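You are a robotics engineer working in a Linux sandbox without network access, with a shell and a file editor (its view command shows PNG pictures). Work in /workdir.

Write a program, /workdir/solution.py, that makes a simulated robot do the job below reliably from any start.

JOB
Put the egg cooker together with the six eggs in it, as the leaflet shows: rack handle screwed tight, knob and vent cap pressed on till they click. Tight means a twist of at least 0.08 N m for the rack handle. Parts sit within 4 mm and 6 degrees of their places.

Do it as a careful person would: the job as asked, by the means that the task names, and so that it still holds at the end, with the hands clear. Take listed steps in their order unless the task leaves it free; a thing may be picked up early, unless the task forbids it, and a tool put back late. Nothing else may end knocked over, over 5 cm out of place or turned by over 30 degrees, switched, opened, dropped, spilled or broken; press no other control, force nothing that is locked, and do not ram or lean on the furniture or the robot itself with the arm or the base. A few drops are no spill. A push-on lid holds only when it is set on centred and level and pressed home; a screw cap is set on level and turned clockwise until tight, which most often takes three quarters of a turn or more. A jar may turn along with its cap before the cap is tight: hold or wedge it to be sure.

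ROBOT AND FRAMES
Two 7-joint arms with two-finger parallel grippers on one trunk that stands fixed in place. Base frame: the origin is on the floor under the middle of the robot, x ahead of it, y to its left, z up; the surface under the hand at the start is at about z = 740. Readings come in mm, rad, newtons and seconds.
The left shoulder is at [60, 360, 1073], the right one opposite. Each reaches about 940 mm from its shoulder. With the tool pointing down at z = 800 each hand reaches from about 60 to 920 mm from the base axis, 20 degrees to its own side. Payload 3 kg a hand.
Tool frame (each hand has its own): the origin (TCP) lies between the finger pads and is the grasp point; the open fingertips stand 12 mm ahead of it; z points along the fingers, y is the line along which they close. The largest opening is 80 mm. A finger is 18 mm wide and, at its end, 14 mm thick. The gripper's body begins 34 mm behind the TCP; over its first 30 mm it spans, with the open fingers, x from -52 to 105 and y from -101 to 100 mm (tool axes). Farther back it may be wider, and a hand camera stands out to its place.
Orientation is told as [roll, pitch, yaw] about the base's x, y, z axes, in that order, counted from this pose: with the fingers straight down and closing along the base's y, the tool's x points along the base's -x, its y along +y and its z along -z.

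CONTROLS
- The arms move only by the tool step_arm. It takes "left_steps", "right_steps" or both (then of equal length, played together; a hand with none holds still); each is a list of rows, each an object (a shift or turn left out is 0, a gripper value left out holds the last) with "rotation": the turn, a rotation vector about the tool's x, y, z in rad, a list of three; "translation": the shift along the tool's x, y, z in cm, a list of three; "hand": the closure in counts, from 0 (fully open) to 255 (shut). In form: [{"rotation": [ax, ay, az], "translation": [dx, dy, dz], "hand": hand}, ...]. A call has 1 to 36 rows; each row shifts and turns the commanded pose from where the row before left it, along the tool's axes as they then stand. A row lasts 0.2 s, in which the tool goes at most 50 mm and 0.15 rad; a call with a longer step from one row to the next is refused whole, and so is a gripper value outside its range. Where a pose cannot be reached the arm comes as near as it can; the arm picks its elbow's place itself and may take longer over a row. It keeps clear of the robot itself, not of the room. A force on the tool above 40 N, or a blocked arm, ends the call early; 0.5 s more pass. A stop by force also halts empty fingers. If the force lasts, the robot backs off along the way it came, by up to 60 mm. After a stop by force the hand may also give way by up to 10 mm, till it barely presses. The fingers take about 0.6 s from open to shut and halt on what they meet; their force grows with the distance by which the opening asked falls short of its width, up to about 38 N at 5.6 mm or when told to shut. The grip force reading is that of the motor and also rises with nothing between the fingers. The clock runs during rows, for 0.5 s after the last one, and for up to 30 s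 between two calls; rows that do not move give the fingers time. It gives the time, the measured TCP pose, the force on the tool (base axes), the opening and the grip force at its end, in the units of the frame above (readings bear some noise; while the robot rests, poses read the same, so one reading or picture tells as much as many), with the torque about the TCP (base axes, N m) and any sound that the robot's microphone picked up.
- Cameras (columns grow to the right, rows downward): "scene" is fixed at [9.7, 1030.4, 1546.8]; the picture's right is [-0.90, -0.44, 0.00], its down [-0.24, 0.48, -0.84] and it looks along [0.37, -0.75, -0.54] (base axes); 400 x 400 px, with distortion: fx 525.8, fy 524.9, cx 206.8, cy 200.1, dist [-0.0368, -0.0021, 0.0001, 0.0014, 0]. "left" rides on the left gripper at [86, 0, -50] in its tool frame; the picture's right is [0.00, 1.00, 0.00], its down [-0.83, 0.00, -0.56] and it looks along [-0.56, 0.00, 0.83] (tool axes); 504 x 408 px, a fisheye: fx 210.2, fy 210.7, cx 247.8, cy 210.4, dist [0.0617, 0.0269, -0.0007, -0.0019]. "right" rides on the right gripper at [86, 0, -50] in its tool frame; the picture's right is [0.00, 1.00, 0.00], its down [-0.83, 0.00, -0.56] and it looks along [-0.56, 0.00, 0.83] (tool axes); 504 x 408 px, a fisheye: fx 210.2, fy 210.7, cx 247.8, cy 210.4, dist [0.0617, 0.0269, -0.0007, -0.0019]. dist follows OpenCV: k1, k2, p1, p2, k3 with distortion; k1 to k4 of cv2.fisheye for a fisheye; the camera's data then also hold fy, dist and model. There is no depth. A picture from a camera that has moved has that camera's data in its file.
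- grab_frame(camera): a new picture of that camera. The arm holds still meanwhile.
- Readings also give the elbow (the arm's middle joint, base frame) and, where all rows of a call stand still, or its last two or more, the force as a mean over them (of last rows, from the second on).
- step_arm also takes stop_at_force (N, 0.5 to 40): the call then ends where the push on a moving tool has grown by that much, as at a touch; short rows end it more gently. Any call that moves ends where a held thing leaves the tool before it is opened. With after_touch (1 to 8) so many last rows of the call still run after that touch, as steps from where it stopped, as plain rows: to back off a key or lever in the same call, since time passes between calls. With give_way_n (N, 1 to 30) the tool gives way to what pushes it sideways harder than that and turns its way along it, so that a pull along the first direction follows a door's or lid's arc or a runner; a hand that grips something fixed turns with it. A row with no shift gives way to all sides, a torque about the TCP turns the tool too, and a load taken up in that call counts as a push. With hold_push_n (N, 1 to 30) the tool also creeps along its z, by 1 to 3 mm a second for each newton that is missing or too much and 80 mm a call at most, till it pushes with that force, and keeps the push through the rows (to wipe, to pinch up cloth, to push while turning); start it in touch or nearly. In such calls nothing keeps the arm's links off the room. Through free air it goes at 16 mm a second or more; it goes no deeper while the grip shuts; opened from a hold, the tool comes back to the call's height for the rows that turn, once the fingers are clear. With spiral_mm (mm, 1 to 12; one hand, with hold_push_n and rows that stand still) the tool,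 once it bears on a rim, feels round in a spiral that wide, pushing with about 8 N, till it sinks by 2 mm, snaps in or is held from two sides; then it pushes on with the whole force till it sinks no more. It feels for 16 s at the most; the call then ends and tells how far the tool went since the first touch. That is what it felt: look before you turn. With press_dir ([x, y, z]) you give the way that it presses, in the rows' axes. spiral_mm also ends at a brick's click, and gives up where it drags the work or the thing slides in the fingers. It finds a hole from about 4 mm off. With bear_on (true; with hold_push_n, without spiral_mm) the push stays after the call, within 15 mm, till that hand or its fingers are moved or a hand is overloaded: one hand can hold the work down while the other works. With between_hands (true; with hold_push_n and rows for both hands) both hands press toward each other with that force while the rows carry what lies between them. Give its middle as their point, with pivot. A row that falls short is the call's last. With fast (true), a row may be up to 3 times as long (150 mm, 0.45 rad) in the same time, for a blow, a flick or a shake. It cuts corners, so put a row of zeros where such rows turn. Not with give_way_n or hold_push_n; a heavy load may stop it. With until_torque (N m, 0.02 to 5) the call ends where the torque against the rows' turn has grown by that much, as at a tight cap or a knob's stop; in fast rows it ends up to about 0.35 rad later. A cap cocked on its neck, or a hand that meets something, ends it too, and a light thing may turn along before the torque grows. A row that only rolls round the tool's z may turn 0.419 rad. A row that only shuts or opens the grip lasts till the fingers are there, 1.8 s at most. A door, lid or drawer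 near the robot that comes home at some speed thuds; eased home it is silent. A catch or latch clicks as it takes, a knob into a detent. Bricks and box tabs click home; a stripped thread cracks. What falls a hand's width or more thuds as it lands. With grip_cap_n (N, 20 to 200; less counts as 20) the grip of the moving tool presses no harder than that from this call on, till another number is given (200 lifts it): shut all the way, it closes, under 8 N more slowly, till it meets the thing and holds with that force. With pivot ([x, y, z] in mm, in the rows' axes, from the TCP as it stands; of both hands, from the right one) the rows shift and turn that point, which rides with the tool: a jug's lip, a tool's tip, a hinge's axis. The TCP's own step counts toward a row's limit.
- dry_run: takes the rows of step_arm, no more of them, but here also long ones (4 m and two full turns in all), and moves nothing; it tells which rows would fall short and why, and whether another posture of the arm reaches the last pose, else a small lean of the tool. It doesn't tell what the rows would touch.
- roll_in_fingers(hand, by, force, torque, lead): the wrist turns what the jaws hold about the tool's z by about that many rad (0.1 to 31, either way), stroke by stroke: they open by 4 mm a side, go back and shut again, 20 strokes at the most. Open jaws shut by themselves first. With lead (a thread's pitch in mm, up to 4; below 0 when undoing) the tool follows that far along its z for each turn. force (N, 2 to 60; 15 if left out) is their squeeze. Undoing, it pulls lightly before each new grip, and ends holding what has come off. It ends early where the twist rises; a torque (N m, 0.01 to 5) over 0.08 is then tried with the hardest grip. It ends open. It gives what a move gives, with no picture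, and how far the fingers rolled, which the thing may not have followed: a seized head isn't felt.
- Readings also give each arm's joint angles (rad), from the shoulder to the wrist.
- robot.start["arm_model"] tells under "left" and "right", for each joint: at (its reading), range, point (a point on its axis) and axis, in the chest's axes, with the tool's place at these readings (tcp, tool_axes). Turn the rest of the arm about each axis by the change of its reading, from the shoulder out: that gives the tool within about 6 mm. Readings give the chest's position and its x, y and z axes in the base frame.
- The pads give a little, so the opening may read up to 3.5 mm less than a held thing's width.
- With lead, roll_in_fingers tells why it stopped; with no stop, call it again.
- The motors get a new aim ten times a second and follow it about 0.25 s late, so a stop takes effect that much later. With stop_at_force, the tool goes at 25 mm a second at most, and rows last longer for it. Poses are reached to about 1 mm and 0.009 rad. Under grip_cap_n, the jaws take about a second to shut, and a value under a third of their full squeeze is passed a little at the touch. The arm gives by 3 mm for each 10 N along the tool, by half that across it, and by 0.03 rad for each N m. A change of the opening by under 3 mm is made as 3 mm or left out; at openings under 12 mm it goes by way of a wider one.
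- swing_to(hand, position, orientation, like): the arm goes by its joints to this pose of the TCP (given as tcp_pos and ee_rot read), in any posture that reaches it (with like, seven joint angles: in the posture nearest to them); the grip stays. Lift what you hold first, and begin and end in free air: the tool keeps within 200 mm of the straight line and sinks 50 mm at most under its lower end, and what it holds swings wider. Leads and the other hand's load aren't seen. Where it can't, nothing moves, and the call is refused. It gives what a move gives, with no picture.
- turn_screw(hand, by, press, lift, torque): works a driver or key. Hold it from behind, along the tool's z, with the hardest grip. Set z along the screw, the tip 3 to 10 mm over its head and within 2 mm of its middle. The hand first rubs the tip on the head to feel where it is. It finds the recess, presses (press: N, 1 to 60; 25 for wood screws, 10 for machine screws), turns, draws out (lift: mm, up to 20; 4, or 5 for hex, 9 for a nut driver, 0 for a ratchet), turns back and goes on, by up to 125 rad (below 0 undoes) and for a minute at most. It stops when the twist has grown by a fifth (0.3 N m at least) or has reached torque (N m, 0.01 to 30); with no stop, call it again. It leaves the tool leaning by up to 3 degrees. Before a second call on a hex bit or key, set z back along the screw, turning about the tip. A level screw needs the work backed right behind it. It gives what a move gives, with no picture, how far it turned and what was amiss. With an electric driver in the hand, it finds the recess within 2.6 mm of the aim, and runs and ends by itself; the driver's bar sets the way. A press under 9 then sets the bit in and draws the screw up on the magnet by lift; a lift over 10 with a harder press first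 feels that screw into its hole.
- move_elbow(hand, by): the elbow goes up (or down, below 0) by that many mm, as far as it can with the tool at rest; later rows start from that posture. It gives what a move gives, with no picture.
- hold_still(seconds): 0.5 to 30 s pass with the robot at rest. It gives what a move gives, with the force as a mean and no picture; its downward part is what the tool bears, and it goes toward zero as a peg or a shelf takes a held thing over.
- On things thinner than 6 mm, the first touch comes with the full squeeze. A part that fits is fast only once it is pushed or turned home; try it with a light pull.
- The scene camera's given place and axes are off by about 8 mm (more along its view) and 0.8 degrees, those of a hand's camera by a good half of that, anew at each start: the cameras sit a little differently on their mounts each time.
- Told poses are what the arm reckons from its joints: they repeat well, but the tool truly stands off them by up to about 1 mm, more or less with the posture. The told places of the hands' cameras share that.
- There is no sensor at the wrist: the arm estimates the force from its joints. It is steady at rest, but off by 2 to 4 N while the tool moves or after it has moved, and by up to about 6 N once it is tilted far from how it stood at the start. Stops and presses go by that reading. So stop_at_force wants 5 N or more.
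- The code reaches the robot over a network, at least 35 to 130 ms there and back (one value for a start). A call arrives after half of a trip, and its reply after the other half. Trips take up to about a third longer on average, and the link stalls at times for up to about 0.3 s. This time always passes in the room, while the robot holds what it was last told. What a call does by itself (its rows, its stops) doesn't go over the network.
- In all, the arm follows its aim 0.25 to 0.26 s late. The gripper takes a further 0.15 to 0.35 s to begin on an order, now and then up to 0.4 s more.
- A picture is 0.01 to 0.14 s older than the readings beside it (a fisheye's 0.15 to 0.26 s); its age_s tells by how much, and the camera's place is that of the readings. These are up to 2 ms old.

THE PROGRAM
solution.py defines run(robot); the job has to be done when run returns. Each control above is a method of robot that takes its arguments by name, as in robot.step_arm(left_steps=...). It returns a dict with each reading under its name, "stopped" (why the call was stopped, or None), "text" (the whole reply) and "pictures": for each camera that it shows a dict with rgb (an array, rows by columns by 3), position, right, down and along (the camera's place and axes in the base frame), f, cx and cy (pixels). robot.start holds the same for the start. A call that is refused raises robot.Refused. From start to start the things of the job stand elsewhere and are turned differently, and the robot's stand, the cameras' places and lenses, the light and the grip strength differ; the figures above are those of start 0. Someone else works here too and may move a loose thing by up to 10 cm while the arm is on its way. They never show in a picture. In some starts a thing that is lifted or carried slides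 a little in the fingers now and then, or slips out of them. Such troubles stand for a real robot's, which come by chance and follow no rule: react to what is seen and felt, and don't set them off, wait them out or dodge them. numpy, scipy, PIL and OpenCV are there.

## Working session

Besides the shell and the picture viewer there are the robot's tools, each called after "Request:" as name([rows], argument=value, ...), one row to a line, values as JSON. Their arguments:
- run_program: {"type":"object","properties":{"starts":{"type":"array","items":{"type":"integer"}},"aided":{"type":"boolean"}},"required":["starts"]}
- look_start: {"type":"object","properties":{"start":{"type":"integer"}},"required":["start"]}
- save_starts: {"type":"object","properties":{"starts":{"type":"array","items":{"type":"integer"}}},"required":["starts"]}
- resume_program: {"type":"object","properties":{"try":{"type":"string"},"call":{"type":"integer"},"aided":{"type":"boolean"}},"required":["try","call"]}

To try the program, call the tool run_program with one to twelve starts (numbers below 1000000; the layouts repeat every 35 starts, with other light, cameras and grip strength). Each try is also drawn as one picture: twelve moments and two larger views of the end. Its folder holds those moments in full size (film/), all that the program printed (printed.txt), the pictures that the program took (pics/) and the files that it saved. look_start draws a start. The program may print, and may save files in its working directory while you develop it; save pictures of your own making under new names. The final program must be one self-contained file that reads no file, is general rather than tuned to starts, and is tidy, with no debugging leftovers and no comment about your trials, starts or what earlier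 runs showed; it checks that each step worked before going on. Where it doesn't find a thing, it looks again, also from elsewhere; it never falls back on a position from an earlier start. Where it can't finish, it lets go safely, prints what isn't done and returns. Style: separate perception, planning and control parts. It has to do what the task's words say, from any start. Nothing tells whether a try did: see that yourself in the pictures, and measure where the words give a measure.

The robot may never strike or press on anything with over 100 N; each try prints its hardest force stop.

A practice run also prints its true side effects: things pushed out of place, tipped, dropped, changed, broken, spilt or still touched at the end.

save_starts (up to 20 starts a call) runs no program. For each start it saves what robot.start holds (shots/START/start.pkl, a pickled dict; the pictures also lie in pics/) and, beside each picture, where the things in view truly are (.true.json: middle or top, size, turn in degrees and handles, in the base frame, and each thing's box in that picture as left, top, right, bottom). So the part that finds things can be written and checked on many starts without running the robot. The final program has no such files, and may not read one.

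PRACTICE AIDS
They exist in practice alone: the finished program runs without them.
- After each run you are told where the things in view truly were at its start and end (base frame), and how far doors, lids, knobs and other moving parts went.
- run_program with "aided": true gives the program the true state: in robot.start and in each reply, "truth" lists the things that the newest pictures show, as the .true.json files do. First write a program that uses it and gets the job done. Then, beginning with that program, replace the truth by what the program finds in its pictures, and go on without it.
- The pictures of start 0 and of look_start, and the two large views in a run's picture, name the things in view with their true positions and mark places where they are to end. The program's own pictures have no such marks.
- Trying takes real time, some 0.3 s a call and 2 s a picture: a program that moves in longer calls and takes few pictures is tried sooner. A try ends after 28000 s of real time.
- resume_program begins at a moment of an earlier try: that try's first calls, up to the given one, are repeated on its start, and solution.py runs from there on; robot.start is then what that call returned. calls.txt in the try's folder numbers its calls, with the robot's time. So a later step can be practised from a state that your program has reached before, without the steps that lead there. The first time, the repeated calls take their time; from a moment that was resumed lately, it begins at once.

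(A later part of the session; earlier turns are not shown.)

```bash
cd /workdir && cat src/a_head.py src/c_parts.py src/g_ctl.py src/d_see4.py
```

```text
"""Assembles the egg cooker as its leaflet shows.

Order of work: beaker and timer knob, rack, rack handle, six eggs, upper tier,
four poaching cups, lid, vent cap.  Lengths are in mm, angles in rad.

The file has five parts: geometry (poses and shapes), perception (finding parts
in the hand cameras' pictures), planning (reach and clearance), control (moving
one arm) and the job itself.
"""
import copy
import itertools
import math

import cv2
import numpy as np
from scipy import ndimage
from scipy.sparse import csgraph, csr_matrix
from scipy.spatial import cKDTree
from scipy.spatial.transform import Rotation


# -----------------------------------------------------------------------------
# The cooker's parts and the hand.  A part's y axis runs along its long side;
# the base's control panel lies on its -x side.
# -----------------------------------------------------------------------------

WELL, SHAFT = (-114.0, -40.0), (-111.0, 38.0)
EGG_HOLES = [(x, y) for y in (0, -60, 60) for x in (35, -35)]
EGG_ROCKS = 7.5  # an egg in its hole rocks about a point this far under its middle
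EGG_TAPER = 0.04  # by which share an egg is wider toward its foot, and narrower toward its tip
CUP_HOLES = [(x, y) for x in (32.7, -32.7) for y in (-50, 50)]


def lip(z0, z1):
    """The low wall round the top of the base and of the tier."""
    return ([Prism((2, 82), 1, z0, z1, (x, 0)) for x in (-69, 69)]
            + [Prism((55, 2), 1, z0, z1, (0, y)) for y in (-96, 96)]
            + [Prism(3, 3, z0, z1, (x, y)) for x in (-63, 63) for y in (-90, 90)])


def egg_profile():
    angles = np.linspace(0.15, math.pi - 0.15, 15)
    return list(zip(21.3 * np.sin(angles) * (1 + EGG_TAPER * np.cos(angles)), 28 - 28.05 * np.cos(angles)))


BASE = Shape(
    "base",
    [Prism((77, 104), 31, 0, 40.5), Prism((40, 74.5), 12.5, 0, 28, (-102.3, 0)), *lip(40, 56),
     Prism((5, 75), 1, 40, 47.5, (-72, 0)), Lathe([(2.8, 28), (2.8, 39)], -BRIGHT, SHAFT)],
    [Loop((66.6, 93.5), 20, 56, -BRIGHT), Loop((66.6, 93.5), 20, 40.7, BRIGHT),
     Loop((76.6, 103.4), 31, 47.6, BRIGHT + PALE / 2, keep=lambda p: p[:, 0] > -60),
     Loop((40, 74.1), 12.5, 28, BRIGHT + PALE / 2, (-101.6, 0), keep=lambda p: p[:, 0] < -84),
     circle(16.5, 28, -BRIGHT, WELL)],
    tint=(-0.15, 0.29, 0.3), symmetry=2 * math.pi, decks=(14, 28, 40))
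RACK = Shape(
    "rack",
    [Prism((65, 92), 18, 0, 15), Lathe([(7.8, 19), (7.8, 41)], -BRIGHT), Lathe([(3, 41), (3, 51)], -TEAL)],
    [Loop((64.7, 91.5), 18, 19.6, TEAL + BRIGHT), *(circle(18.5, 19.6, -BRIGHT, at) for at in EGG_HOLES),
     *(circle(16, 15, -TEAL, at) for at in EGG_HOLES)],
    tint=(-0.67, 0.29, -0.15), symmetry=math.pi, decks=(5, 12, 19), bulk=[Prism((65, 92), 18, 0, 19)])
TIER = Shape(
    "upper tier",
    [Prism((75, 102), 28, 0, 88), *lip(88, 96), Lathe([(7.8, 88), (7.8, 118)], -BRIGHT)],
    [Loop((66.2, 93.1), 20, 96, -BRIGHT), Loop((74.5, 101.4), 28, 88, BRIGHT),
     *(circle(24.9, 88, -BRIGHT, at) for at in CUP_HOLES)],
    tint=(-0.14, 0.2, 0.15), symmetry=math.pi, decks=(74, 88))
LID = Shape(
    "lid",
    [Prism((75, 102), 28, 0, 20), Prism((69, 96), 22, 20, 34), Prism((61.5, 88.7), 14.5, 34, 46),
     Lathe([(15.8, 46.4), (12.8, 50), (11.8, 50.5), (11.8, 70.3), (5.8, 70.3), (5.8, 77)], -BRIGHT)],
    [Loop((61.1, 88.1), 14.5, 47.2, BRIGHT), Loop((74.6, 101.5), 28, 18, PALE / 2 + TEAL / 2)],
    tint=(-0.2, 0.27, 0.05), plain=0.4, symmetry=math.pi, decks=(46,))
CUP = Shape("poaching cup", [Lathe([(19.3, 0), (21.5, 13.5), (27.5, 13.5), (28.3, 32)], RED)],
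            [circle(25.8, 32, -BRIGHT)], tint=(0.39, -0.38, -0.6), fallen=(58.7, 87.5, 180))
KNOB = Shape("timer knob", [Lathe([(14.5, 0), (13, 18)], -BRIGHT)], [circle(3, 0, -BRIGHT)],
             tint=(-0.15, 0.19, -0.75), plain=0.55, fallen=(94.8, 180))
CAP = Shape("vent cap", [Lathe([(11.8, 0), (11.8, 12.4), (9.8, 14.7)], RED)], [circle(5.8, 0, -BRIGHT)],
            tint=(0.67, 0.13, -0.37), plain=0.6, fallen=(90, 180))
BEAKER = Shape("water beaker", [Lathe([(12.6, 0), (17, 66)], ANY)],
               [circle(14.6, 66, -BRIGHT), circle(17.2, 66, BRIGHT)],
               tint=(-0.08, 0.14, -0.3), plain=0.45, fallen=(86.2,))
EGG = Shape("egg", [Lathe(egg_profile(), ANY)], tint=(0.02, -0.04, -0.1), plain=0.62, tilts=(0, 87))
HANDLE = Shape("rack handle", [Lathe([(7.9, 0), (6.8, 26.8), (13.7, 31.6), (13.7, 41.6), (12, 44)], ANY)],
               [circle(11.9, 44, BRIGHT)], tint=(-0.68, 0.23, -0.35), tilts=(0, 79), fallen=(180,))
LEAFLET = Shape("leaflet", [Prism((153, 210), 1, 0, 2)],
                [Loop((148.5, 210), 1, 2, BRIGHT + PALE, (-4.5, 0), keep=lambda p: p[:, 0] > 85, spacing=6)],
                tint=(-0.16, 0.23, 0.25), symmetry=2 * math.pi, tilts=(60,))

# The hand in the tool's axes.
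CAMERA = np.array([86.0, 0.0, -50.0])
PALM = Prism((19, 101), 6, -60, -34)
HAND_BODY = [PALM, Prism((26, 102), 8, -106, -60), Prism((17, 18), 1, -80, -42, (-37, 0)),
             Prism((16, 18), 1, -82, -47, (89, 0)), Prism((26, 8), 1, -96, -68, (50, 0))]
# The edges of the dark pads of the fully open fingers, as the hand's camera sees them.
PADS = Shape("pads", [PALM], [Line(*np.multiply(line, (1, side, 1)), -BRIGHT) for side in (-1, 1) for line in (
    ((9, 41, 9), (9, 47, 9), (0, 0, 1)), ((9, 49, 7), (9, 49, -4), (0, 1, 0)),
    ((7, 49, -5.3), (-5, 49, -5.3), (0, 0, -1)), ((-9.5, 41, -5.3), (-9.5, 47, -5.3), (-1, 0, 0)))])


def finger_solids(opening):
    sections = (((9, 7), 7, -8, 12), ((9.5, 7), 12, -19, -8), ((10.5, 10), 16, -34, -19))
    return [Prism(half, 1, z0, z1, (0, side * (opening / 2 + out)))
            for side in (-1, 1) for half, out, z0, z1 in sections]


# =============================================================================
# Control
# =============================================================================

class Trouble(Exception):
    """A step went otherwise than planned; the job looks again and tries anew."""


class Shift(Trouble):
    """A part was seen a little off its known place; it is enough to plan anew."""


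class Arm:
    """Moves one arm and keeps its newest readings."""

    FULL_OPENING = 80.2

    def __init__(self, robot, side):
        self.robot, self.side = robot, side
        self.kinematics = Kinematics(side, robot.start)
        self.mount = Mount()
        self.reply = robot.start
        self.shortfalls = 0  # how often it has failed to get somewhere since a part was last moved
        self.rest = Pose([400, 520 * self.kinematics.sign, TABLE + 340], FINGERS_DOWN)

    def _reading(self, name):
        return self.reply[f"{self.side}_{name}"]

    @property
    def pose(self):
        return Pose(self._reading("tcp_pos"),
                    Rotation.from_euler("xyz", self._reading("ee_rot")).as_matrix() @ FINGERS_DOWN)

    @property
    def opening(self):
        return self._reading("width")

    @property
    def joints(self):
        return np.array(self._reading("joint angles"))

    def call(self, control, **arguments):
        try:
            self.reply = getattr(self.robot, control)(**arguments)
        except self.robot.Refused as refusal:
            raise Trouble(f"the {self.side} arm refused a move: {refusal}") from refusal
        return self.reply

    def play(self, rows, **options):
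        """Runs rows of step_arm; tells why they were stopped, or None."""
        for first in range(0, len(rows), 36):
            stopped = self.call("step_arm", **{f"{self.side}_steps": rows[first:first + 36]}, **options)["stopped"]
            if stopped:
                return stopped
        return None

    def rows(self, start, end, stride, arc=False):
        """Rows that lead from one pose to another, with at most stride mm in each."""
        count = self.kinematics.steps_between(start, end, stride, arc)
        poses = [start] + self.kinematics.between(start, end, np.arange(1, count + 1) / count, arc)
        steps = [a.inverse() @ b for a, b in zip(poses, poses[1:])]
        return [{"translation": (step.p / 10).tolist(), "rotation": turn_vector(step.R).tolist()} for step in steps]

    def miss(self, pose):
        return np.linalg.norm(self.pose.p - pose.p)

    def height_over(self, pose):
        return self.pose.p[2] - pose.p[2]

    def counts(self, opening):
        return int(np.clip(round(255 * (1 - opening / self.FULL_OPENING)), 0, 255))

    def move(self, pose, stride=20, **options):
        """Goes straight to the pose and comes to rest; tells why it was stopped, or None."""
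        return self.play(self.rows(self.pose, pose, stride) + [{}], **options)

    def hop(self, way, end, stride, opening=None):
        """Goes up, along the way and down to the end; the fingers go to the opening as the way begins."""
        rise = self.rows(self.pose, way[0], 25) + [{}] if self.miss(way[0]) > 1 else []
        across = [row for leg in zip(way, way[1:]) for row in self.rows(*leg, stride, arc=True)]
        if opening is not None:
            across[0]["hand"] = self.counts(opening)
        fall = [{}] + self.rows(way[-1], end, 25) if way[-1].p[2] - end.p[2] > 1 else []
        stopped = self.play(rise + across + fall + [{}])
        if not stopped and 2 < self.miss(end) < 15:
            stopped = self.move(end)
        if stopped:
            raise Trouble(stopped)
        if self.miss(end) > 5:
            self.shortfalls += 1
            raise Trouble(f"the {self.side} arm fell short")

    def feel_to(self, pose, stride, force):
        """Goes to the pose unless something is in the way; tells whether it got there."""
        for _ in range(3):
            before = self.pose
            if not self.move(pose, stride, stop_at_force=force):
                self.shortfalls += self.miss(pose) > 3
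                return self.miss(pose) <= 3
            if self.miss(before) < 2:
                break
        return False

    def touch_down(self, pose):
        """Goes down slowly till it meets something, which it expects at the pose; tells how high over that it is."""
        for _ in range(2):
            self.move(pose.raised(-5), 1.5, stop_at_force=5)
            if self.height_over(pose) < 2:
                break
        return self.height_over(pose)

    def press(self, force, spiral=None):
        """Pushes straight down, feeling round for a hole first if a spiral is given; tells whether it clicked."""
        options = {"spiral_mm": spiral} if spiral else {}
        self.play([{}] * 6, hold_push_n=force, press_dir=(self.pose.R.T @ -UP).tolist(), **options)
        return any(sound in str(self.reply.get("heard")) for sound in ("snap", "click"))

    def roll(self, angle, torque):
        """Screws what is between the fingers; tells how far they rolled and whether the torque was reached."""
        rolled = 0
        while rolled < abs(angle) - 1:
            reply = self.call("roll_in_fingers", hand=self.side, by=math.copysign(min(abs(angle) - rolled, 30), angle),
                              force=15, torque=torque, lead=math.copysign(1.0, angle))
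            rolled += abs(reply["fingers rolled"])
            if reply["stopped"] or abs(reply["fingers rolled"]) < 1:
                break
        return rolled, "torque" in str(self.reply["stopped"])

    @property
    def twisted(self):
        """Whether the elbow has drifted far from where the planning takes it to be."""
        return abs(self.joints[2]) > 1.0

    def swing_to_rest(self):
        """Swings the arm by its joints, from free air, to its place of rest with the elbow up."""
        self.call("swing_to", hand=self.side, position=self.rest.p.tolist(), orientation=[0, 0, 0],
                  like=self.kinematics.solve(self.rest).tolist())

    def set_opening(self, opening, **options):
        self.play([{"hand": self.counts(opening)}], **options)

    def look(self):
        picture = self.robot.grab_frame(camera=self.side)["pictures"][self.side]
        return View(picture, self.pose, self.opening, self.mount)


COUNTS = {RACK: 1, BASE: 1, TIER: 1, LID: 1, CUP: 4, BEAKER: 1, HANDLE: 1, KNOB: 1, CAP: 1, EGG: 6}
WORK_AREA = (180, -600), (1000, 560)
SURE, LIKELY = 0.42, 0.25  # support from which a find is believed: at once, and after a closer look


class Scene:
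    """What is known to be on the table."""

    def __init__(self):
        self.parts = []
        self.table = self.clutter = None

    def of(self, shape):
        return [part for part in self.parts if part.shape is shape]

    def loose(self):
        """The parts that still lie about."""
        return [part for part in self.parts if part.shape in COUNTS and part.shape is not BASE and not part.on]

    def others(self, *parts):
        return [other for other in self.parts if other not in parts]

    def lacks(self, shape):
        return COUNTS[shape] - len(self.of(shape))

    def missing(self):
        return [shape for shape in COUNTS if self.lacks(shape) > 0]

    def move(self, part, pose):
        """Notes a part's new pose; what it carries goes along."""
        for rider in self.parts:
            if rider.on is part:
                self.move(rider, pose @ part.pose.inverse() @ rider.pose)
        part.pose = pose

    def calibrate(self, views):
        """Learns the cameras' colours and mounts from the large parts, wherever they stand."""
        for mount in {id(view.mount): view.mount for view in views}.values():
            learn_table_tint([view for view in views if view.mount is mount])
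        top, parts = TopView(views, *WORK_AREA, 5), []
        for shape in (RACK, BASE, TIER, LID, CUP):
            parts += [Part(shape, pose) for pose in top.places(shape, 0, COUNTS[shape], parts)]
        fit(views, parts, [on_table(part.shape, 8) for part in parts], spans=(10, 8, 6, 4, 3, 2), calibrate=True)
        self.parts = [part for part in parts if (support(views, part, parts) or 0) > 0.3]

    def refine(self, views):
        """Fits all parts and the cameras' mounts together; the pads tie each camera to its fingers."""
        fit(views + [view.of_hand() for view in views], self.parts + [Part(PADS, Pose())],
            [on_table(part.shape, 2) for part in self.parts] + [doubt(0, 0)], spans=(4, 3, 2, 2), calibrate=True)
        for egg in self.of(EGG):
            egg.pose = egg.pose.raised(max(0, TABLE - egg.floor))

    def add_leaflet(self, views):
        """The leaflet stands behind the parts, and is in the way of the hands there."""
        nearest = np.median([part.middle[0] for part in self.parts]) + 50
        top = TopView(views, (nearest, WORK_AREA[0][1]), (1250, WORK_AREA[1][1]), 5)
        finds = best_finds(search(top, LEAFLET, self.parts), self.parts)
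        log('leaflet', [(round(s, 2), p.middle.round()) for s, p in finds[:2]])  #DEV
        self.parts += [part for _, part in finds[:1]]

    def complete(self, views, needed):
        """Adds missing parts that rest on the table with the needed support; returns places for a closer look."""
        top, hints = TopView(views, *WORK_AREA, 2.5), []
        for shape in self.missing():
            wanted = self.lacks(shape)
            for score, part in best_finds(search(top, shape, self.parts, wanted), self.parts)[:wanted]:
                log('find', shape.name, round(score, 2), part.middle.round(1), round(part.pose.tilt, 2))  #DEV
                if score > needed:
                    self.parts.append(part)
                elif score > 0.1:
                    hints.append(part.middle)
        return hints

    def guesses(self, views, shape, place):
        """Where a shape that was lost near a place may lie, on the table or on a large part; the likeliest first."""
        finds = search(TopView(views, *WORK_AREA, 2.5), shape, self.parts, self.lacks(shape), fallen=True)
        for carrier in self.parts:
            if carrier.shape.decks and any(unit(view.camera.p - carrier.middle)[2] > 0.65 for view in views):
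                top = TopView(views, carrier.pose.p[:2] - 170, carrier.pose.p[:2] + 170, 2.5)
                for deck in carrier.shape.decks:
                    floor = carrier.pose.p[2] + deck - TABLE
                    finds += [(score, part) for score, part in search(top, shape, self.parts, -1, floor, fallen=True)
                              if carrier.distance(np.array([[*part.middle[:2], carrier.pose.p[2] + 8]]))[0] < 0]
        finds = [(score * (1 + math.exp(-np.linalg.norm((part.middle - place)[:2]) / 100)), part)
                 for score, part in finds if score > 0.08]
        log('guesses', shape.name, [(round(s, 2), p.middle.round(), round(np.degrees(p.pose.tilt))) for s, p in best_finds(finds, self.parts)[:4]])  #DEV
        return [part for _, part in best_finds(finds, self.parts)]

    def _match(self, views, part, guess, doubts, reach, axes=np.eye(3)[:2]):
        """The support for the part's best pose near a guess in close pictures, and that pose."""
        found, others = Part(part.shape, guess), self.others(part)
        if reach:
            snap(views, found, others, reach, axes)
        fit(views, [found], [doubts], others, (4, 3, 2))
        return support(views, found, others, shaded=True) or 0, found.pose

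    def locate(self, views, part, doubts, reach=10):
        """Corrects a part's pose from close pictures; tells whether they show it there, or None if it is hidden."""
        score, pose = self._match(views, part, part.pose, doubts, reach)
        log('  locate', part.shape.name, round(score, 2), (pose.to_world(part.shape.middle) - part.middle).round(1), np.degrees(turn_vector(pose.R @ part.pose.R.T)).round(1))  #DEV
        if score < (0.28 if part.shape.reach > 35 else 0.42):
            return False if exposure(views, part, self.others(part)) > 0.3 else None
        self.move(part, pose)
        return True

    def lies_otherwise(self, views, part):
        """Whether pictures that leave a doubt about the part's pose show it plainly at a different tilt."""
        score = support(views, part, self.others(part), shaded=True) or 0
        if score > part.shape.plain:
            return False
        better, found = identify(views, part, self.others(part))
        log('  OTHERWISE', part.shape.name, round(score, 2), round(better, 2), round(np.degrees(found.pose.tilt)))  #DEV
        return better > max(part.shape.plain, score + 0.1) and abs(found.pose.tilt - part.pose.tilt) > 0.2

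    def locate_held(self, view, part):
        """Corrects the pose of a part in the fingers; the more it would have slid, the clearer that has to show."""
        axes, finds = view.hand.R, [(0.3, part.pose)]
        for reach, shift, angle, handicap in ((0, 1.3, 0.012, 0), (8, 3, 0.012, 0.08), (12, 4, (0.05, 0.2, 0.05), 0.18)):
            score, pose = self._match([view], part, part.pose, doubt((shift, 1, shift), angle, axes), reach, axes.T[::2])
            finds.append((score - handicap, pose))
        was = Part(part.shape, part.pose)  #DEV
        part.pose = max(finds, key=lambda find: find[0])[1]
        log('  held', part.shape.name, np.round([f[0] for f in finds[1:]], 2), ((part.middle - was.middle) @ axes).round(1), (np.degrees(turn_vector(part.pose.R @ was.pose.R.T)) @ axes).round(1))  #DEV

    def lean_across(self, view, egg, goal):
        """What a picture can tell of an egg's lean in its hole: its turn about the level line of sight."""
        toward = unit((view.camera.p - egg.middle) * (1, 1, 0))
        pivot = goal.to_world(EGG.middle - UP * EGG_ROCKS)
        score, pose = max((self._match([view], egg, goal.turned(turn(toward * lean), pivot), rocking(EGG_ROCKS, 0.15, 0.5), 0)
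                           for lean in (0, -0.17, 0.17)), key=lambda find: find[0])
        log('  lean', round(score, 2), round(np.degrees(turn_vector(swing_between(UP, pose.axis)) @ toward), 1))  #DEV
        return turn_vector(swing_between(UP, pose.axis)) @ toward * toward

    def review(self, views):
        """Forgets loose parts that new pictures no longer show at their places."""
        self.follow_cooker(views)
        for part in self.loose():
            above = [view for view in views
                     if unit(view.camera.p - part.middle)[2] > 0.8 and view.sees(part.middle[None])[0]]
            if above and self.locate(above, part, sliding(part.shape, 2), 6) is False:
                self.parts.remove(part)

    def stack(self):
        """The cooker's large parts as far as it is built, from the base up."""
        return sorted((part for part in self.parts if part.shape.decks and (part.on or part.shape is BASE)),
                      key=lambda part: part.pose.p[2])

    def follow_cooker(self, views):
        """Measures the cooker anew, and searches for it by its uppermost large part if it has been shifted."""
        base, top = self.stack()[0], self.stack()[-1]
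        if self.locate(views, top, sliding(top.shape, 3)) is False:
            area = TopView(views, top.pose.p[:2] - 260, top.pose.p[:2] + 260, 5)
            finds = search(area, top.shape, self.loose(), floor=top.pose.p[2] - TABLE)
            for score, find in best_finds(finds, self.loose())[:1]:
                if score > SURE:
                    self.move(base, top.shape.alike_near(find.pose, top.pose) @ top.pose.inverse() @ base.pose)
        if top.shape is RACK:
            self.locate(views, base, sliding(BASE, 3), 6)
            self.locate(views, top, sliding(RACK, 3), 6)
```

```bash
cd /workdir && cat src/b_geom.py; cat dev/lib.py; cat dev/mk.sh; cat dev/lg.sh
```

```text
# =============================================================================
# Geometry
# =============================================================================

UP = np.array([0.0, 0.0, 1.0])
TABLE = 740.0


def unit(v):
    v = np.asarray(v, float)
    return v / (np.linalg.norm(v, axis=-1, keepdims=True) + 1e-12)


def turn(vector):
    """Rotation matrix of a rotation vector."""
    return cv2.Rodrigues(np.asarray(vector, float))[0]


def turn_vector(matrix):
    return Rotation.from_matrix(matrix).as_rotvec()


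def about_z(angle):
    return turn(UP * angle)


def swing_between(a, b):
    """The smallest rotation that takes direction a to direction b."""
    normal = np.cross(a, b)
    size = np.linalg.norm(normal)
    if size < 1e-9:
        normal = np.cross(a, [1.0, 0.0, 0.0] if abs(a[0]) < 0.9 else [0.0, 1.0, 0.0])
    return turn(unit(normal) * math.atan2(size, np.dot(a, b)))


def wrap(angle, period=2 * math.pi):
    return (angle + period / 2) % period - period / 2


class Pose:
    """A place and a rotation; a @ b chains two poses."""

    def __init__(self, p=(0.0, 0.0, 0.0), R=None):
        self.p = np.array(p, float)
        self.R = np.eye(3) if R is None else np.array(R, float)

    @staticmethod
    def flat(x, y, z, yaw=0.0):
        return Pose([x, y, z], about_z(yaw))

    def __matmul__(self, other):
        return Pose(self.p + self.R @ other.p, self.R @ other.R)

    def inverse(self):
        return Pose(-self.R.T @ self.p, self.R.T)

    def to_world(self, points):
        return np.asarray(points, float) @ self.R.T + self.p

    def to_local(self, points):
        return (np.asarray(points, float) - self.p) @ self.R

    def shifted(self, offset):
        return Pose(self.p + offset, self.R)

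    def raised(self, height):
        return self.shifted(UP * height)

    def turned(self, matrix, pivot):
        return Pose(pivot + matrix @ (self.p - pivot), matrix @ self.R)

    def angle_to(self, other):
        return np.linalg.norm(turn_vector(other.R @ self.R.T))

    @property
    def axis(self):
        return self.R[:, 2]

    @property
    def tilt(self):
        return math.acos(np.clip(self.R[2, 2], -1, 1))

    @property
    def yaw(self):
        return math.atan2(self.R[1, 0] - self.R[0, 1], self.R[0, 0] + self.R[1, 1])


# Colour cues, as weights on the logarithms of red, green and blue.  An edge's
# cue says in which way its inner side differs from its outer side.
ANY = np.zeros(3)
BRIGHT = np.array([1.0, 1.0, 1.0]) / 3
TEAL = np.array([-1.0, 0.7, 0.3])
RED = np.array([1.0, -1.0, 0.0])
PALE = np.array([-1.0, 0.0, 1.0])


class Loop:
    """A level edge with the form of a rounded rectangle or a circle."""

    def __init__(self, half, corner, z, cue, at=(0.0, 0.0), keep=None, spacing=4.0):
        hx, hy = (half, half) if np.isscalar(half) else half
        points, normals = [], []
        arc_count = max(4, round(corner * math.pi / 2 / spacing))
        for quarter, (sx, sy) in enumerate(((1, 1), (-1, 1), (-1, -1), (1, -1))):
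            angles = (quarter + (np.arange(arc_count) + 0.5) / arc_count) * math.pi / 2
            out = np.stack([np.cos(angles), np.sin(angles)], 1)
            centre = np.array([sx * (hx - corner), sy * (hy - corner)])
            points.append(centre + corner * out)
            normals.append(out)
            following = centre * ((-1, 1) if quarter % 2 == 0 else (1, -1))
            count = round(np.linalg.norm(following - centre) / spacing)
            side = np.array([-math.sin(quarter * math.pi / 2), math.cos(quarter * math.pi / 2)])
            shares = (np.arange(count)[:, None] + 0.5) / max(count, 1)
            points.append(centre + shares * (following - centre) + corner * side)
            normals.append(np.tile(side, (count, 1)))
        points, normals = np.concatenate(points) + at, np.concatenate(normals)
        if keep:
            normals, points = normals[keep(points)], points[keep(points)]
        self.points = np.column_stack([points, np.full(len(points), z)])
        self.normals = np.column_stack([normals, np.zeros(len(points))])
        self.tangents = np.cross(UP, self.normals)
        self.z, self.cue = z, cue

    def shows_to(self, eye):
        """An edge at the part's foot shows from below, any other from above."""
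        return eye[2] > self.z if self.z else eye[2] < 0


class Line:
    """A straight edge that shows from any side."""

    def __init__(self, start, end, outward, cue):
        self.points = np.linspace(start, end, 5)
        self.tangents, self.normals = (np.tile(unit(v), (5, 1)) for v in (np.subtract(end, start), outward))
        self.cue = cue

    def shows_to(self, eye):
        return True


def circle(radius, z, cue, at=(0.0, 0.0)):
    return Loop(radius, radius, z, cue, at, spacing=3.0)


class Prism:
    """An upright solid on a rounded rectangle."""

    def __init__(self, half, corner, z0, z1, at=(0.0, 0.0)):
        self.half, self.corner, self.at = np.broadcast_to(half, 2), corner, np.array(at)
        self.z0, self.z1 = z0, z1

    def distance(self, points):
        q = np.abs(points[..., :2] - self.at) - self.half + self.corner
        side = (np.hypot(np.maximum(q[..., 0], 0), np.maximum(q[..., 1], 0))
                + np.minimum(q.max(-1), 0) - self.corner)
        end = np.maximum(self.z0 - points[..., 2], points[..., 2] - self.z1)
        return np.hypot(np.maximum(side, 0), np.maximum(end, 0)) + np.minimum(np.maximum(side, end), 0)

    def surface(self, spacing):
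        """Points that cover the solid's skin."""
        levels = np.linspace(self.z0, self.z1, math.ceil((self.z1 - self.z0) / spacing) + 1)
        grids = [np.linspace(-h, h, math.ceil(2 * h / spacing) + 1) for h in self.half]
        x, y = (g.ravel() for g in np.meshgrid(*grids))
        rim = (np.abs(x) == self.half[0]) | (np.abs(y) == self.half[1])
        flat = np.column_stack([x, y])
        core = np.clip(flat, self.corner - self.half, self.half - self.corner)
        reach = np.linalg.norm(flat - core, axis=1, keepdims=True)
        flat = core + unit(flat - core) * np.minimum(reach, self.corner) + self.at
        layers = [flat if z in (self.z0, self.z1) else flat[rim] for z in levels]
        return np.concatenate([np.column_stack([f, np.full(len(f), z)]) for f, z in zip(layers, levels)])


class Lathe:
    """A solid of revolution, from (radius, height) pairs that go upward."""

    def __init__(self, profile, cue=None, at=(0.0, 0.0)):
        self.profile = np.array([(0, profile[0][1]), *profile, (0, profile[-1][1])], float)
        self.cue, self.at = cue, np.array([*at, 0.0])
        self.steps = np.diff(self.profile, axis=0)
        self.faces = unit(self.steps[:, ::-1] * (1, -1))
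        self.z0, self.z1 = self.profile[0, 1], self.profile[-1, 1]

    def radius_at(self, z):
        return np.interp(z, self.profile[1:-1, 1], self.profile[1:-1, 0], left=0, right=0)

    def distance(self, points):
        r = np.hypot(points[..., 0] - self.at[0], points[..., 1] - self.at[1])
        z = points[..., 2]
        nearest = np.full(r.shape, np.inf)
        for (r0, z0), (dr, dz) in zip(self.profile, self.steps):
            share = np.clip(((r - r0) * dr + (z - z0) * dz) / (dr * dr + dz * dz), 0, 1)
            nearest = np.minimum(nearest, (r - r0 - share * dr) ** 2 + (z - z0 - share * dz) ** 2)
        return np.sqrt(nearest) * np.where(r < self.radius_at(z), -1, 1)

    def _along_profile(self, spacing):
        """Points on the profile and the profile's normals there."""
        counts = np.maximum(1, np.round(np.linalg.norm(self.steps, axis=1) / spacing)).astype(int)
        index = np.repeat(np.arange(len(counts)), counts)
        shares = np.concatenate([(np.arange(n) + 0.5) / n for n in counts])
        return self.profile[index] + shares[:, None] * self.steps[index], self.faces[index]

    def surface(self, spacing):
        rings = np.concatenate([self._along_profile(spacing)[0], self.profile])
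        angles = [np.linspace(0, 2 * math.pi, math.ceil(2 * math.pi * r / spacing) + 1, endpoint=False)
                  for r, _ in rings]
        return self.at + np.concatenate([np.column_stack([r * np.cos(a), r * np.sin(a), np.full(len(a), z)])
                                         for (r, z), a in zip(rings, angles)])

    def outline(self, eye):
        """Points of the outline as seen from eye, with their outward normals."""
        eye = eye - self.at
        reach, bearing = math.hypot(eye[0], eye[1]) + 1e-6, math.atan2(eye[1], eye[0])
        rz, normal = self._along_profile(2.5)
        cosine = (rz[:, 0] - normal[:, 1] * (eye[2] - rz[:, 1]) / np.maximum(normal[:, 0], 1e-6)) / reach
        seen = np.abs(cosine) < 0.98
        angles = bearing + np.concatenate([np.arccos(cosine[seen]), -np.arccos(cosine[seen])])
        rz, normal = np.tile(rz[seen], (2, 1)), np.tile(normal[seen], (2, 1))

        def revolve(pairs, angles):
            return np.column_stack([pairs[:, 0] * np.cos(angles), pairs[:, 0] * np.sin(angles), pairs[:, 1]])

        points, normals = [revolve(rz, angles)], [revolve(normal, angles)]
        for (r, z), below, above in zip(self.profile[1:-1], self.faces[:-1], self.faces[1:]):
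            if below[0] * above[1] - below[1] * above[0] <= 0:
                continue
            angles = bearing + np.linspace(0, 2 * math.pi, max(12, round(2.5 * r)), endpoint=False)
            facing = [n[0] * (reach * np.cos(angles - bearing) - r) + n[1] * (eye[2] - z) for n in (below, above)]
            edge = facing[0] * facing[1] < 0
            blend = np.abs(facing[1][edge, None]) * below + np.abs(facing[0][edge, None]) * above
            points.append(revolve(np.tile((r, z), (edge.sum(), 1)), angles[edge]))
            normals.append(revolve(unit(blend), angles[edge]))
        return np.concatenate(points) + self.at, np.concatenate(normals)


class Shape:
    """A part's solids, visible edges and colour; the origin is the middle of its foot."""

    def __init__(self, name, solids, loops=(), tint=(0, 0, 0), plain=0.5, symmetry=0, tilts=(0,), fallen=(),
                 decks=(), bulk=()):
        self.name, self.solids, self.loops = name, solids, loops
        self.tint = np.array(tint)  # its colour against the table top's, as View.tints counts it
        self.plain = plain  # the support, in close pictures, from which its pose is beyond doubt
        self.symmetry = symmetry  # smallest turn that leaves it alike; 0 for a round part
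        self.tilts = np.radians(tilts)  # tilts of its axis at which it usually rests on the table
        self.all_tilts = np.radians([*tilts, *fallen])  # and those that it may take after a fall
        self.decks = decks  # heights at which other parts may come to lie on it
        self.skin = np.concatenate([s.surface(6.0) for s in solids])
        self.fine_skin = np.concatenate([s.surface(1.0) for s in (*solids, *bulk)]).astype(np.float32)
        self.height = max(s.z1 for s in solids)
        self.middle = UP * self.height / 2
        self.radius = np.hypot(self.skin[:, 0], self.skin[:, 1]).max()
        self.reach = np.linalg.norm(self.skin - self.middle, axis=1).max()

    def distance(self, points):
        return np.min([s.distance(points) for s in self.solids], axis=0)

    def resting(self, tilt):
        """Its pose at that tilt, counted from the point of the table under its middle."""
        R = turn([0, tilt, 0])
        return Pose(-R @ self.middle - UP * ((self.skin - self.middle) @ R[2]).min(), R)

    def settled(self, pose, floor=TABLE):
        """The pose in which it comes to rest on a floor when it is let go at a pose."""
        tilt = min(self.all_tilts, key=lambda tilt: abs(tilt - pose.tilt))
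        axis = about_z(math.atan2(pose.axis[1], pose.axis[0])) @ turn([0, tilt, 0]) @ UP
        pose = pose.turned(swing_between(pose.axis, axis), pose.to_world(self.middle))
        return pose.raised(floor - pose.to_world(self.skin)[:, 2].min())

    def alike_near(self, goal, pose):
        """The goal, turned about its axis as near to the pose as leaves the shape looking the same."""
        yaw = (goal.inverse() @ pose).yaw
        return goal @ Pose(R=about_z(yaw - wrap(yaw, self.symmetry) if self.symmetry else yaw))

    def edges(self, eye):
        """Edge points, their tangents, outward normals and cues, as seen from eye."""
        parts = [(loop.points, loop.tangents, loop.normals, loop.cue) for loop in self.loops if loop.shows_to(eye)]
        for solid in self.solids:
            if isinstance(solid, Lathe) and solid.cue is not None:
                points, normals = solid.outline(eye)
                parts.append((points, unit(np.cross(normals, eye - points)), normals, solid.cue))
        if not parts:
            return (np.zeros((0, 3)),) * 4
        cues = np.concatenate([np.tile(part[3], (len(part[0]), 1)) for part in parts])
        return (*(np.concatenate([part[i] for part in parts]) for i in range(3)), cues)


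class Part:
    """A shape at a pose in the base frame."""

    def __init__(self, shape, pose):
        self.shape, self.pose = shape, pose
        self.on = None  # the part that carries it, once it is in its seat
        self.strayed = False  # it was lost, and hasn't been taken since it was found again

    @property
    def middle(self):
        return self.pose.to_world(self.shape.middle)

    @property
    def skin(self):
        return self.pose.to_world(self.shape.skin)

    @property
    def floor(self):
        """The height of its lowest point."""
        return self.skin[:, 2].min()

    def upended(self):
        """The same part, end for end."""
        return Part(self.shape, self.pose @ Pose(2 * self.shape.middle, turn([math.pi, 0, 0])))

    def overlaps(self, others):
        return any(a.distance(b.middle[None])[0] < 1 for other in others for a, b in ((other, self), (self, other)))

    def distance(self, points):
        """Distance of points from the part; only a lower bound for far points."""
        result = np.linalg.norm(points - self.middle, axis=-1) - self.shape.reach
        near = result < 30
        if near.any():
            result[near] = self.shape.distance(self.pose.to_local(points[near]))
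        return result
import glob,pickle,sys,time,os
for f in sorted(glob.glob('/workdir/src/[a-h]*_*.py')): exec(compile(open(f).read(),f,'exec'))
np.set_printoptions(precision=2,suppress=True,linewidth=170)
log=lambda *a:None
SURV={int(d.split('start')[1]):d for d in glob.glob('/workdir/runs/009_*')+glob.glob('/workdir/runs/010_*')}
SURV.update({int(d.split('start')[1]):d for d in glob.glob('/workdir/runs/013_*')+glob.glob('/workdir/runs/014_*') if int(d.split('start')[1]) not in SURV})
def load(d):
    sh=pickle.load(open(d+'/shots.pkl','rb')); M={'left':Mount(),'right':Mount()}
    V=[View(p,Pose(p['tcp'],Rotation.from_euler('xyz',p['ee']).as_matrix()@FINGERS_DOWN),p['width'],M[p['cam']]) for p in sh]
    T={}
    for p in sh:
        for t in p.get('truth') or []: T[(t['name'],tuple(t['centre']))]=t
    return V,M,list(T.values()),sh
def sheet(ims,cols,out='/workdir/v/a.png'):
    ims=[np.clip(i,0,255).astype(np.uint8) for i in ims]
    ims=[np.dstack([i]*3) if i.ndim==2 else i for i in ims]
    while len(ims)%cols: ims.append(ims[0]*0)
    cv2.imwrite(out,np.vstack([np.hstack(ims[i:i+cols]) for i in range(0,len(ims),cols)])[...,::-1])
def resting(shape,tilt):
    R=turn([0,tilt,0]); pts=(shape.skin-shape.middle)@R.T
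    return Pose(-R@shape.middle-UP*pts[:,2].min(),R)
def true_parts(T):
    P=[]
    for t in T:
        n=t['name']; x,y,z=t['centre']; yaw=np.radians(t['yaw']+90)
        S={'egg cooker base':BASE,'egg rack':RACK,'upper tier':TIER,'cooker lid':LID,'poaching cup':CUP,'water beaker':BEAKER,'fresh egg':EGG,'rack handle':HANDLE}.get(n)
        if S is None or t['tilt']>5: continue
        p=Pose.flat(x,y,t['foot_top_z'][0],yaw)
        if S is BASE: p=p@Pose([32.5,0,0])
        P.append(Part(S,p))
    return P
SH={s.name:s for s in (BASE,RACK,TIER,LID,CUP,KNOB,CAP,BEAKER,EGG,HANDLE,LEAFLET)}
def calibrated(s):
    V,M,T,sh=load(SURV[s]); V=V[:10]; ps,ms,vs=pickle.load(open('/workdir/dev/cal.pkl','rb'))[s]
    for c in M: M[c].error=ms[c].copy()
    for v,e in zip(V,vs): v.error=e.copy()
    learn_table_tint(V[:5]); learn_table_tint(V[5:])
    return V,M,T,sh,[Part(SH[n],Pose(p,R)) for n,p,R in ps]
class A: 
    def __init__(s,side,st): s.side=side; s.kinematics=Kinematics(side,st)
def world(s):
    V,M,T,sh,P=calibrated(s); st=pickle.load(open(f'/workdir/shots/{s}/start.pkl','rb')); arms={A('left',st):0,A('right',st):0}
    f='/workdir/dev/clut%d.pkl'%s
    if not os.path.exists(f):
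        cells=np.dstack(np.mgrid[0:800:2,0:1000:2])*1.5+Terrain.CORNER; pickle.dump(map_table(V,P,cells),open(f,'wb'))
    bare,cl=(np.kron(m,np.ones((2,2),bool)) for m in pickle.load(open(f,'rb')))
    by=lambda S:[p for p in P if p.shape is S]; B=by(BASE)[0].pose
    steps=[(by(KNOB)[0],[*SHAFT,29]),(by(BEAKER)[0],[*WELL,14]),(by(RACK)[0],[0,0,40]),(by(HANDLE)[0],[0,0,90])]
    steps+=[(e,[*h,45.5]) for e,h in zip(by(EGG),EGG_HOLES)]+[(by(TIER)[0],[0,0,47.6])]+[(c,[*h,122.6]) for c,h in zip(by(CUP),CUP_HOLES)]+[(by(LID)[0],[0,0,135.6]),(by(CAP)[0],[0,0,206])]
    return P,bare,cl,arms,[(p,B@Pose(g)) for p,g in steps]
lean=lambda st:np.degrees(np.arccos(-st.hand.axis[2]))
def brief(r): return 'NONE' if r is None else '%s c%.0f/%.0f l%.0f/%.0f'%(r[1].side[0],r[2].clearance,r[3].clearance,lean(r[2]),lean(r[3]))
def locs(d,f='locs'):
    """Recorded locate calls of a run: (views, part, others, record, shot)."""
    V,M,T,sh=load(d); out=[]
    for L in (L for L in pickle.load(open(d+'/'+f+'.pkl','rb')) if L['views']):
        vs=[]
        for i,e,t in L['views']:
            v=V[i]; v.mount=Mount(); v.mount.error=e; v.mount.table_tint=t; v.clear=v._clear_pixels(); vs.append(v)
        P=[Part(SH[n],Pose(p,R)) for n,p,R in L['parts']]; p=P[L['i']]
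        out.append((vs,p,[q for q in P if q is not p],L,sh[L['views'][-1][0]]))
    return out
def draw(v,parts,others=(),half=70,k=3,centre=None,gain=True):
    c=v.project(parts[0].middle if centre is None else centre); M=np.float32([[k,0,k*(half-c[0])],[0,k,k*(half-c[1])]])
    im=cv2.warpAffine(v.image,M,(2*half*k,2*half*k),flags=cv2.INTER_CUBIC)
    if gain: im=255*(im.clip(0)/max(np.percentile(im,97),40))**0.8
    im=np.ascontiguousarray(im.clip(0,255).astype(np.uint8))
    for p in parts:
        m=EdgeMatch(v,p,others,2)
        if m.count:
            for q,w,s in zip(m.pixels,m.weights(1.5),m.share): cv2.circle(im,tuple(np.round((q-c+half)*k).astype(int)),1,(0,255,0) if w>0.4*s else (255,0,0),-1)
    return im
def recal(d):
    """New mounts for an old run."""
    f=d+'/mounts.pkl'
    if not os.path.exists(f):
        V,M,T,sh=load(d); V=V[:10]; s=int(d.split('start')[1]); ps,ms,vs=pickle.load(open('/workdir/dev/cal.pkl','rb'))[s]
        for c in M: M[c].error=ms[c].copy()
        sc=Scene(); sc.parts=[Part(SH[n],Pose(p,R)) for n,p,R in ps]; sc.refine(V); sc.refine(V); pickle.dump({c:m.error for c,m in M.items()},open(f,'wb'))
    return pickle.load(open(f,'rb'))
def relocs(d):
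    m=recal(d); out=locs(d); sh=pickle.load(open(d+'/shots.pkl','rb'))
    for vs,p,o,L,_ in out:
        for v,(i,e,t) in zip(vs,L['views']): v.mount.error=m[sh[i]['cam']].copy(); v.old=e
    return out
def state(run,shot):
    """The scene as the program believed it at the first locate at or after a shot."""
    d='/workdir/runs/'+run.replace('_','_start'); s=int(run.split('_')[1])%35
    L=next(L for L in pickle.load(open(d+'/locs.pkl','rb')) if L['views'] and L['views'][-1][0]>=shot)
    P,bare,cl,arms,steps=world(s); sc=Scene(); sc.parts=[Part(SH[n],Pose(p,R)) for n,p,R in L['parts']]; sc.table=bare; sc.clutter=cl
    seats=leaflet_steps(); seats[0].part=sc.of(BASE)[0]
    for x in seats[1:]:
        for p in sc.of(x.shape):
            if x.on.part and np.linalg.norm(p.pose.p-x.goal.p)<7 and not p.on: x.part=p; p.on=x.on.part; break
    return sc,seats,arms
def br(m): return 'NONE' if m is None else '%s %s c%.1f/%.1f l%.0f/%.0f'%(m.part.shape.name,m.arm.side[0],m.pick.clearance,m.place.clearance,lean(m.pick),lean(m.place))
def state2(run,shot,f='locs'):
    """Scene, seats and arms of a run at a shot, with the table mapped from its own survey."""
    d='/workdir/runs/'+run.replace('_','_start'); Ls=[L for L in pickle.load(open(d+'/locs.pkl','rb')) if L['views']]
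    mk=lambda L:[Part(SH[n],Pose(p,R)) for n,p,R in L['parts']]
    V,M,T,sh=load(d)
    for L in Ls[::-1]:
        for i,e,t in L['views']: M[sh[i]['cam']].error=e; M[sh[i]['cam']].table_tint=t
    n0=Ls[0]['views'][0][0]; V=V[:n0]
    for v in V: v.clear=v._clear_pixels()
    cells=np.dstack(np.mgrid[0:800:2,0:1000:2])*1.5+Terrain.CORNER
    sc=Scene(); sc.table,sc.clutter=(np.kron(m,np.ones((2,2),bool)) for m in map_table(V,mk(Ls[0]),cells)); sc.V=V; sc.first=mk(Ls[0])
    sc.parts=mk(next(L for L in (Ls if f=='locs' else pickle.load(open(d+'/exam.pkl','rb'))) if L['views'][-1][0]>=shot))
    if f!='locs':
        L=next(L for L in pickle.load(open(d+'/exam.pkl','rb')) if L['views'][-1][0]>=shot); vs=[x for x in locs(d,'exam') if x[3]['views'][-1][0]>=shot][0][0]
        sc.parts[0]=identify(vs,sc.parts[0],sc.parts[1:])[1]
    seats=leaflet_steps(); seats[0].part=sc.of(BASE)[0]
    for x in seats[1:]:
        for p in sc.of(x.shape):
            if x.on.part and np.linalg.norm(p.pose.p-x.goal.p)<7 and not p.on: x.part=p; p.on=x.on.part; break
    st=pickle.load(open('/workdir/shots/%d/start.pkl'%(int(run.split('_')[1])%35),'rb'))
    return sc,seats,{A('left',st):0,A('right',st):0}
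def plan_map(sc,k=1):
    T=Terrain(sc.parts); h=((T.heights-TABLE).clip(0,150)*1.2+70)*(T.heights>TABLE)
    im=np.dstack([h+60*sc.table*(h==0),h+40*sc.table*(h==0),h]); im[sc.clutter]=im[sc.clutter]*0.5+(0,0,140)
    return im[100:600,60:560][::-1,::-1]
#!/bin/bash
# mk.sh extra files -> solution.py
cd /workdir; cat src/[a-h]_*.py "$@" > solution.py; python3 -c "import ast;ast.parse(open('solution.py').read())"
#!/bin/bash
# lg.sh run from,to 'locates to keep'
sed -n "$2p" /workdir/runs/${1/_/_start}/log.txt | sed 's/np.float64//g; s/array//g; s/; the commanded.*//; s/\[(.stops so far.*//; s/  */ /g; s/[()]//g; s/\. / /g; s/\.,/,/g; s/\.\]/]/g; s/, / /g; s/\[ /[/g; s/poaching //; s/TROUBLE/T!/' | grep "^>\|shot" | awk -v k="${3:-zzz}" -v w="${4:-130}" '/^> locate/ && $0 !~ k {next} /injected|slipped out|> held|> lean|> touch|> find|LEAN/ && $0 !~ k {next} /shot/{printf "[%s]",$3; next}{print substr($0,2,w)}' | sed -E 's/\[([0-9]+)\](\[[0-9]+\])+\[([0-9]+)\]/[\1-\3]/'
```

```bash
cd /workdir && grep -h "threaded\|>   roll" runs/0{13,14,16,19,20}_*/log.txt | sed 's/np.float64//g' | cut -c1-110 | awk '/threaded/{printf "%s | ", $0; next}{print $3,$4,$5}' | sed 's/>   //g; s/  */ /g' | head -50; cat dev/inj.py; cat dev/dbg.py
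```

```text
18.012 True [480.7
18.186 True [427.8
18.85 False [578.3
0.035 True [578.6
6.021 True [578.2
18.012 True [457.9
18.675 False [620.2
0.035 True [620.
6.109 True [621.
18.012 True [
18.885 True [523.1
18.885 True [583.7
18.71 True [580.2
18.885 True [437.5
18.885 True [535.8
18.885 True [586.6
18.885 True [513.8
18.885 True [577.6
18.71 True [615.9
threaded 4.8 [-0.7 1.2 4.6] | 18.012 True [
threaded 2.8 [0.6 3.7 2.8] | 18.71 True [582.7
threaded 9.1 [1.8 1.3 1.7] | 18.885 True [436.6
threaded 3.0 [ 2.7 -3.2 2.8] | 18.71 True [645.1
threaded 3.2 [1.8 0.5 3.3] | 18.885 True [534.7
threaded 3.1 [2.1 2.6 2.7] | 18.012 True [511.3
threaded 7.9 [-0.6 1.4 0.9] | 18.885 True [577.4
threaded 3.6 [1.9 3.5 3.7] | 18.71 True [617.8
threaded 3.5 [-2.1 2.3 3.3] | 18.186 True [428.2
threaded 5.1 [0.6 2.3 4.4] | 18.885 True [
threaded 3.8 [ 0.2 -0.7 3.6] | 18.012 True [530.
threaded 9.6 [ 0.6 -0.8 2.5] | 18.885 True [436.4
threaded 3.5 [-2.4 1.3 3. ] | 18.535 True [640.7
threaded 3.4 [2. 0.4 3.3] | 18.885 True [535.8
threaded 3.2 [ 0.1 -1.9 3.1] | 18.71 True [621.9
threaded 2.5 [ 5.2 -1.8 2.3] | threaded 3.2 [-3. 0.4 3.5] | 18.71 True [613.3
threaded 4.3 [ 1.2 -3.3 3.5] | 18.71 True [628.7
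threaded 3.5 [-0.4 2.4 3.6] | 18.885 True [530.6
threaded 3.5 [3.4 2. 3.3] | 18.029 True [579.2
threaded 3.6 [-1.8 -2.4 3. ] | 18.885 True [534.2
threaded 3.5 [ 2.1 -1.5 4.1] | 18.71 True [
threaded 2.6 [-1.7 -2. 2.6] | 18.885 True [524.5

import random as _rd
_KEYS={0: (487.5, 199.1, 1089.7), 1: (531.0, 292.1, 1034.1), 2: (497.0, 349.1, 1058.6), 3: (507.7, 233.5, 1022.8), 4: (502.6, 128.4, 1094.7), 5: (540.3, 128.4, 1023.1), 6: (572.9, 209.0, 1084.2), 7: (594.3, 255.9, 1036.5), 8: (606.8, 272.7, 1043.6), 9: (565.6, 301.4, 1070.6), 10: (640.5, 233.2, 1055.5), 11: (501.6, 193.7, 1047.4), 12: (502.3, 230.6, 1037.0), 13: (606.9, 200.6, 1023.6), 14: (642.1, 211.5, 1056.6), 15: (597.4, 151.0, 1027.5), 16: (583.7, 199.2, 1051.6), 17: (554.1, 388.4, 1053.6), 18: (511.2, 268.6, 1057.0), 19: (598.8, 143.9, 1067.8), 20: (492.7, 188.6, 1093.2), 21: (461.4, 275.5, 1006.5), 22: (637.0, 122.0, 1099.1), 23: (520.6, 312.6, 1030.7)}
_JOB=[]; _INJ={}
_ji=Job.__init__
def _jinit(s,robot):
    _ji(s,robot); _JOB.append(s); k=tuple(robot.start['left_tcp_pos']); n=next((a for a,b in _KEYS.items() if b==k),None)
    _INJ.update(rng=_rd.Random(hash(k)+SALT),on=n not in SPARE,count=0)
Job.__init__=_jinit
_hop=Arm.hop
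def _hop2(s,way,end,*a):
    job=_JOB[0]; L=job.load; rng=_INJ['rng']
    if L and _INJ['on'] and _INJ['count']<MOST and len(way)>3 and rng.random()<RATE.get(L.part.shape.name,RATE[None]):
        ks=list(range(1,len(way)-1))
        if L.part.shape is EGG:
            R=job.seats[3].part
            def ok(p):
                e=Part(EGG,p@L.in_hand); q=R.pose.to_local(e.middle)
                return e.floor<TABLE+30 or abs(q[0])<45 and abs(q[1])<70 and e.floor<TABLE+75
            ks=[k for k in ks if ok(way[k]) and ok(way[k+1])]
        if ks:
            k=rng.choice(ks); _INJ['count']+=1
            rows=(s.rows(s.pose,way[0],25)+[{}])+[r for leg in zip(way[:k],way[1:k+1]) for r in s.rows(*leg,30,arc=True)]
            more=s.rows(way[k],way[k+1],30,arc=True); rows[-1]['hand']=s.counts(min(80,L.opening+12))
            s.play(rows+more+[{}]); e=Part(L.part.shape,way[k+1]@L.in_hand)
            log('INJECT',e.shape.name,e.middle.round(),'fall',round(e.floor-TABLE),s.reply.get('heard'))
            s.move(s.pose.raised(12))
            raise Trouble('injected')
    return _hop(s,way,end,*a)
Arm.hop=_hop2

import pickle as _pk, time as _tm
class Spy:
    """Logs each call and keeps each picture."""
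    def __init__(s,robot):
        s._r=robot; s.start=robot.start; s.Refused=robot.Refused; s.f=open('log.txt','w'); s.n=0; s.shots=[]; s.last=dict(robot.start); s.tag=''
    def log(s,*a): print(*a,file=s.f,flush=True)
    def __getattr__(s,name):
        def f(**k):
            s.n+=1
            try: r=getattr(s._r,name)(**k)
            except Exception as e:
                s.log('#%d'%s.n,name,'EXC',e); raise
            if name=='grab_frame':
                c=k['camera']; p=dict(r['pictures'][c]); p.update(cam=c,tag=s.tag,call=s.n,truth=r.get('truth'),t=s.last['time_s'])
                if c!='scene': p.update(tcp=s.last[c+'_tcp_pos'],ee=s.last[c+'_ee_rot'],width=s.last[c+'_width'],joints=s.last[c+'_joint angles'])
                s.shots.append(p); s.log('#%d'%s.n,'shot',len(s.shots)-1,c,s.tag)
            elif name=='dry_run': s.log('#%d'%s.n,'dry',r['text'])
            else:
                s.last=r; h=k.get('hand') or ('left' if 'left_steps' in k else 'right' if 'right_steps' in k else getattr(s,'h','left')); s.h=h
                o={a:b for a,b in k.items() if not a.endswith('_steps') and a!='hand'}
                ex=[(a,b) for a,b in r.items() if a not in ('text','truth','pictures','stopped','time_s','arm_model') and not a.startswith(('left_','right_','chest')) and 'joints allow' not in a and not a.startswith('stopped in')]
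                s.log('#%d'%s.n,name[:4],h[0],len(k.get(h+'_steps',[])),o or '','t%.1f'%r['time_s'],r[h+'_tcp_pos'],[round(float(np.degrees(a)),1) for a in r[h+'_ee_rot']],'F',r[h+'_ft_force'],'w',r[h+'_width'],'g',r[h+'_gripper_force'],(r['stopped'] or '').replace('; the commanded pose now lies on the row\'s line, as far along as the tool got','').replace('the force on the tool changed by as much as was asked','touch'),ex or '')
            return r
        return f
    def save(s): _pk.dump(s.shots,open('shots.pkl','wb'))

_SPY=None; _LOCS=[]
_vi=View.__init__
def _vinit(s,*a):
    _vi(s,*a); s.idx=len(_SPY.shots)-1
View.__init__=_vinit
_loc=Scene.locate
def _locate(s,views,part,*a,**k):
    _LOCS.append(dict(views=[(v.idx,v.mount.error.copy(),v.mount.table_tint.copy()) for v in views],parts=[(p.shape.name,p.pose.p,p.pose.R) for p in s.parts],i=s.parts.index(part),a=a,k=k))
    return _loc(s,views,part,*a,**k)
Scene.locate=_locate
_EXAM=[]
def log(*a):
    if a[0]=='EXAMINED':
        vs,g,o=a[-1]; a=a[:-1]
        _EXAM.append(dict(views=[(v.idx,v.mount.error.copy(),v.mount.table_tint.copy()) for v in vs],parts=[(p.shape.name,p.pose.p,p.pose.R) for p in [g]+o],i=0,out=a))
    if _SPY: _SPY.log('>',*a)
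_run=run
def run(robot):
    global _SPY
    np.set_printoptions(precision=2,suppress=True,linewidth=200,legacy='1.25')
    _SPY=Spy(robot)
    try: _run(_SPY)
    except Exception:
        import traceback; _SPY.log(traceback.format_exc()); print(traceback.format_exc()[-300:])
    finally: _SPY.save(); _pk.dump(_LOCS,open('locs.pkl','wb')); _pk.dump(_EXAM,open('exam.pkl','wb'))
```

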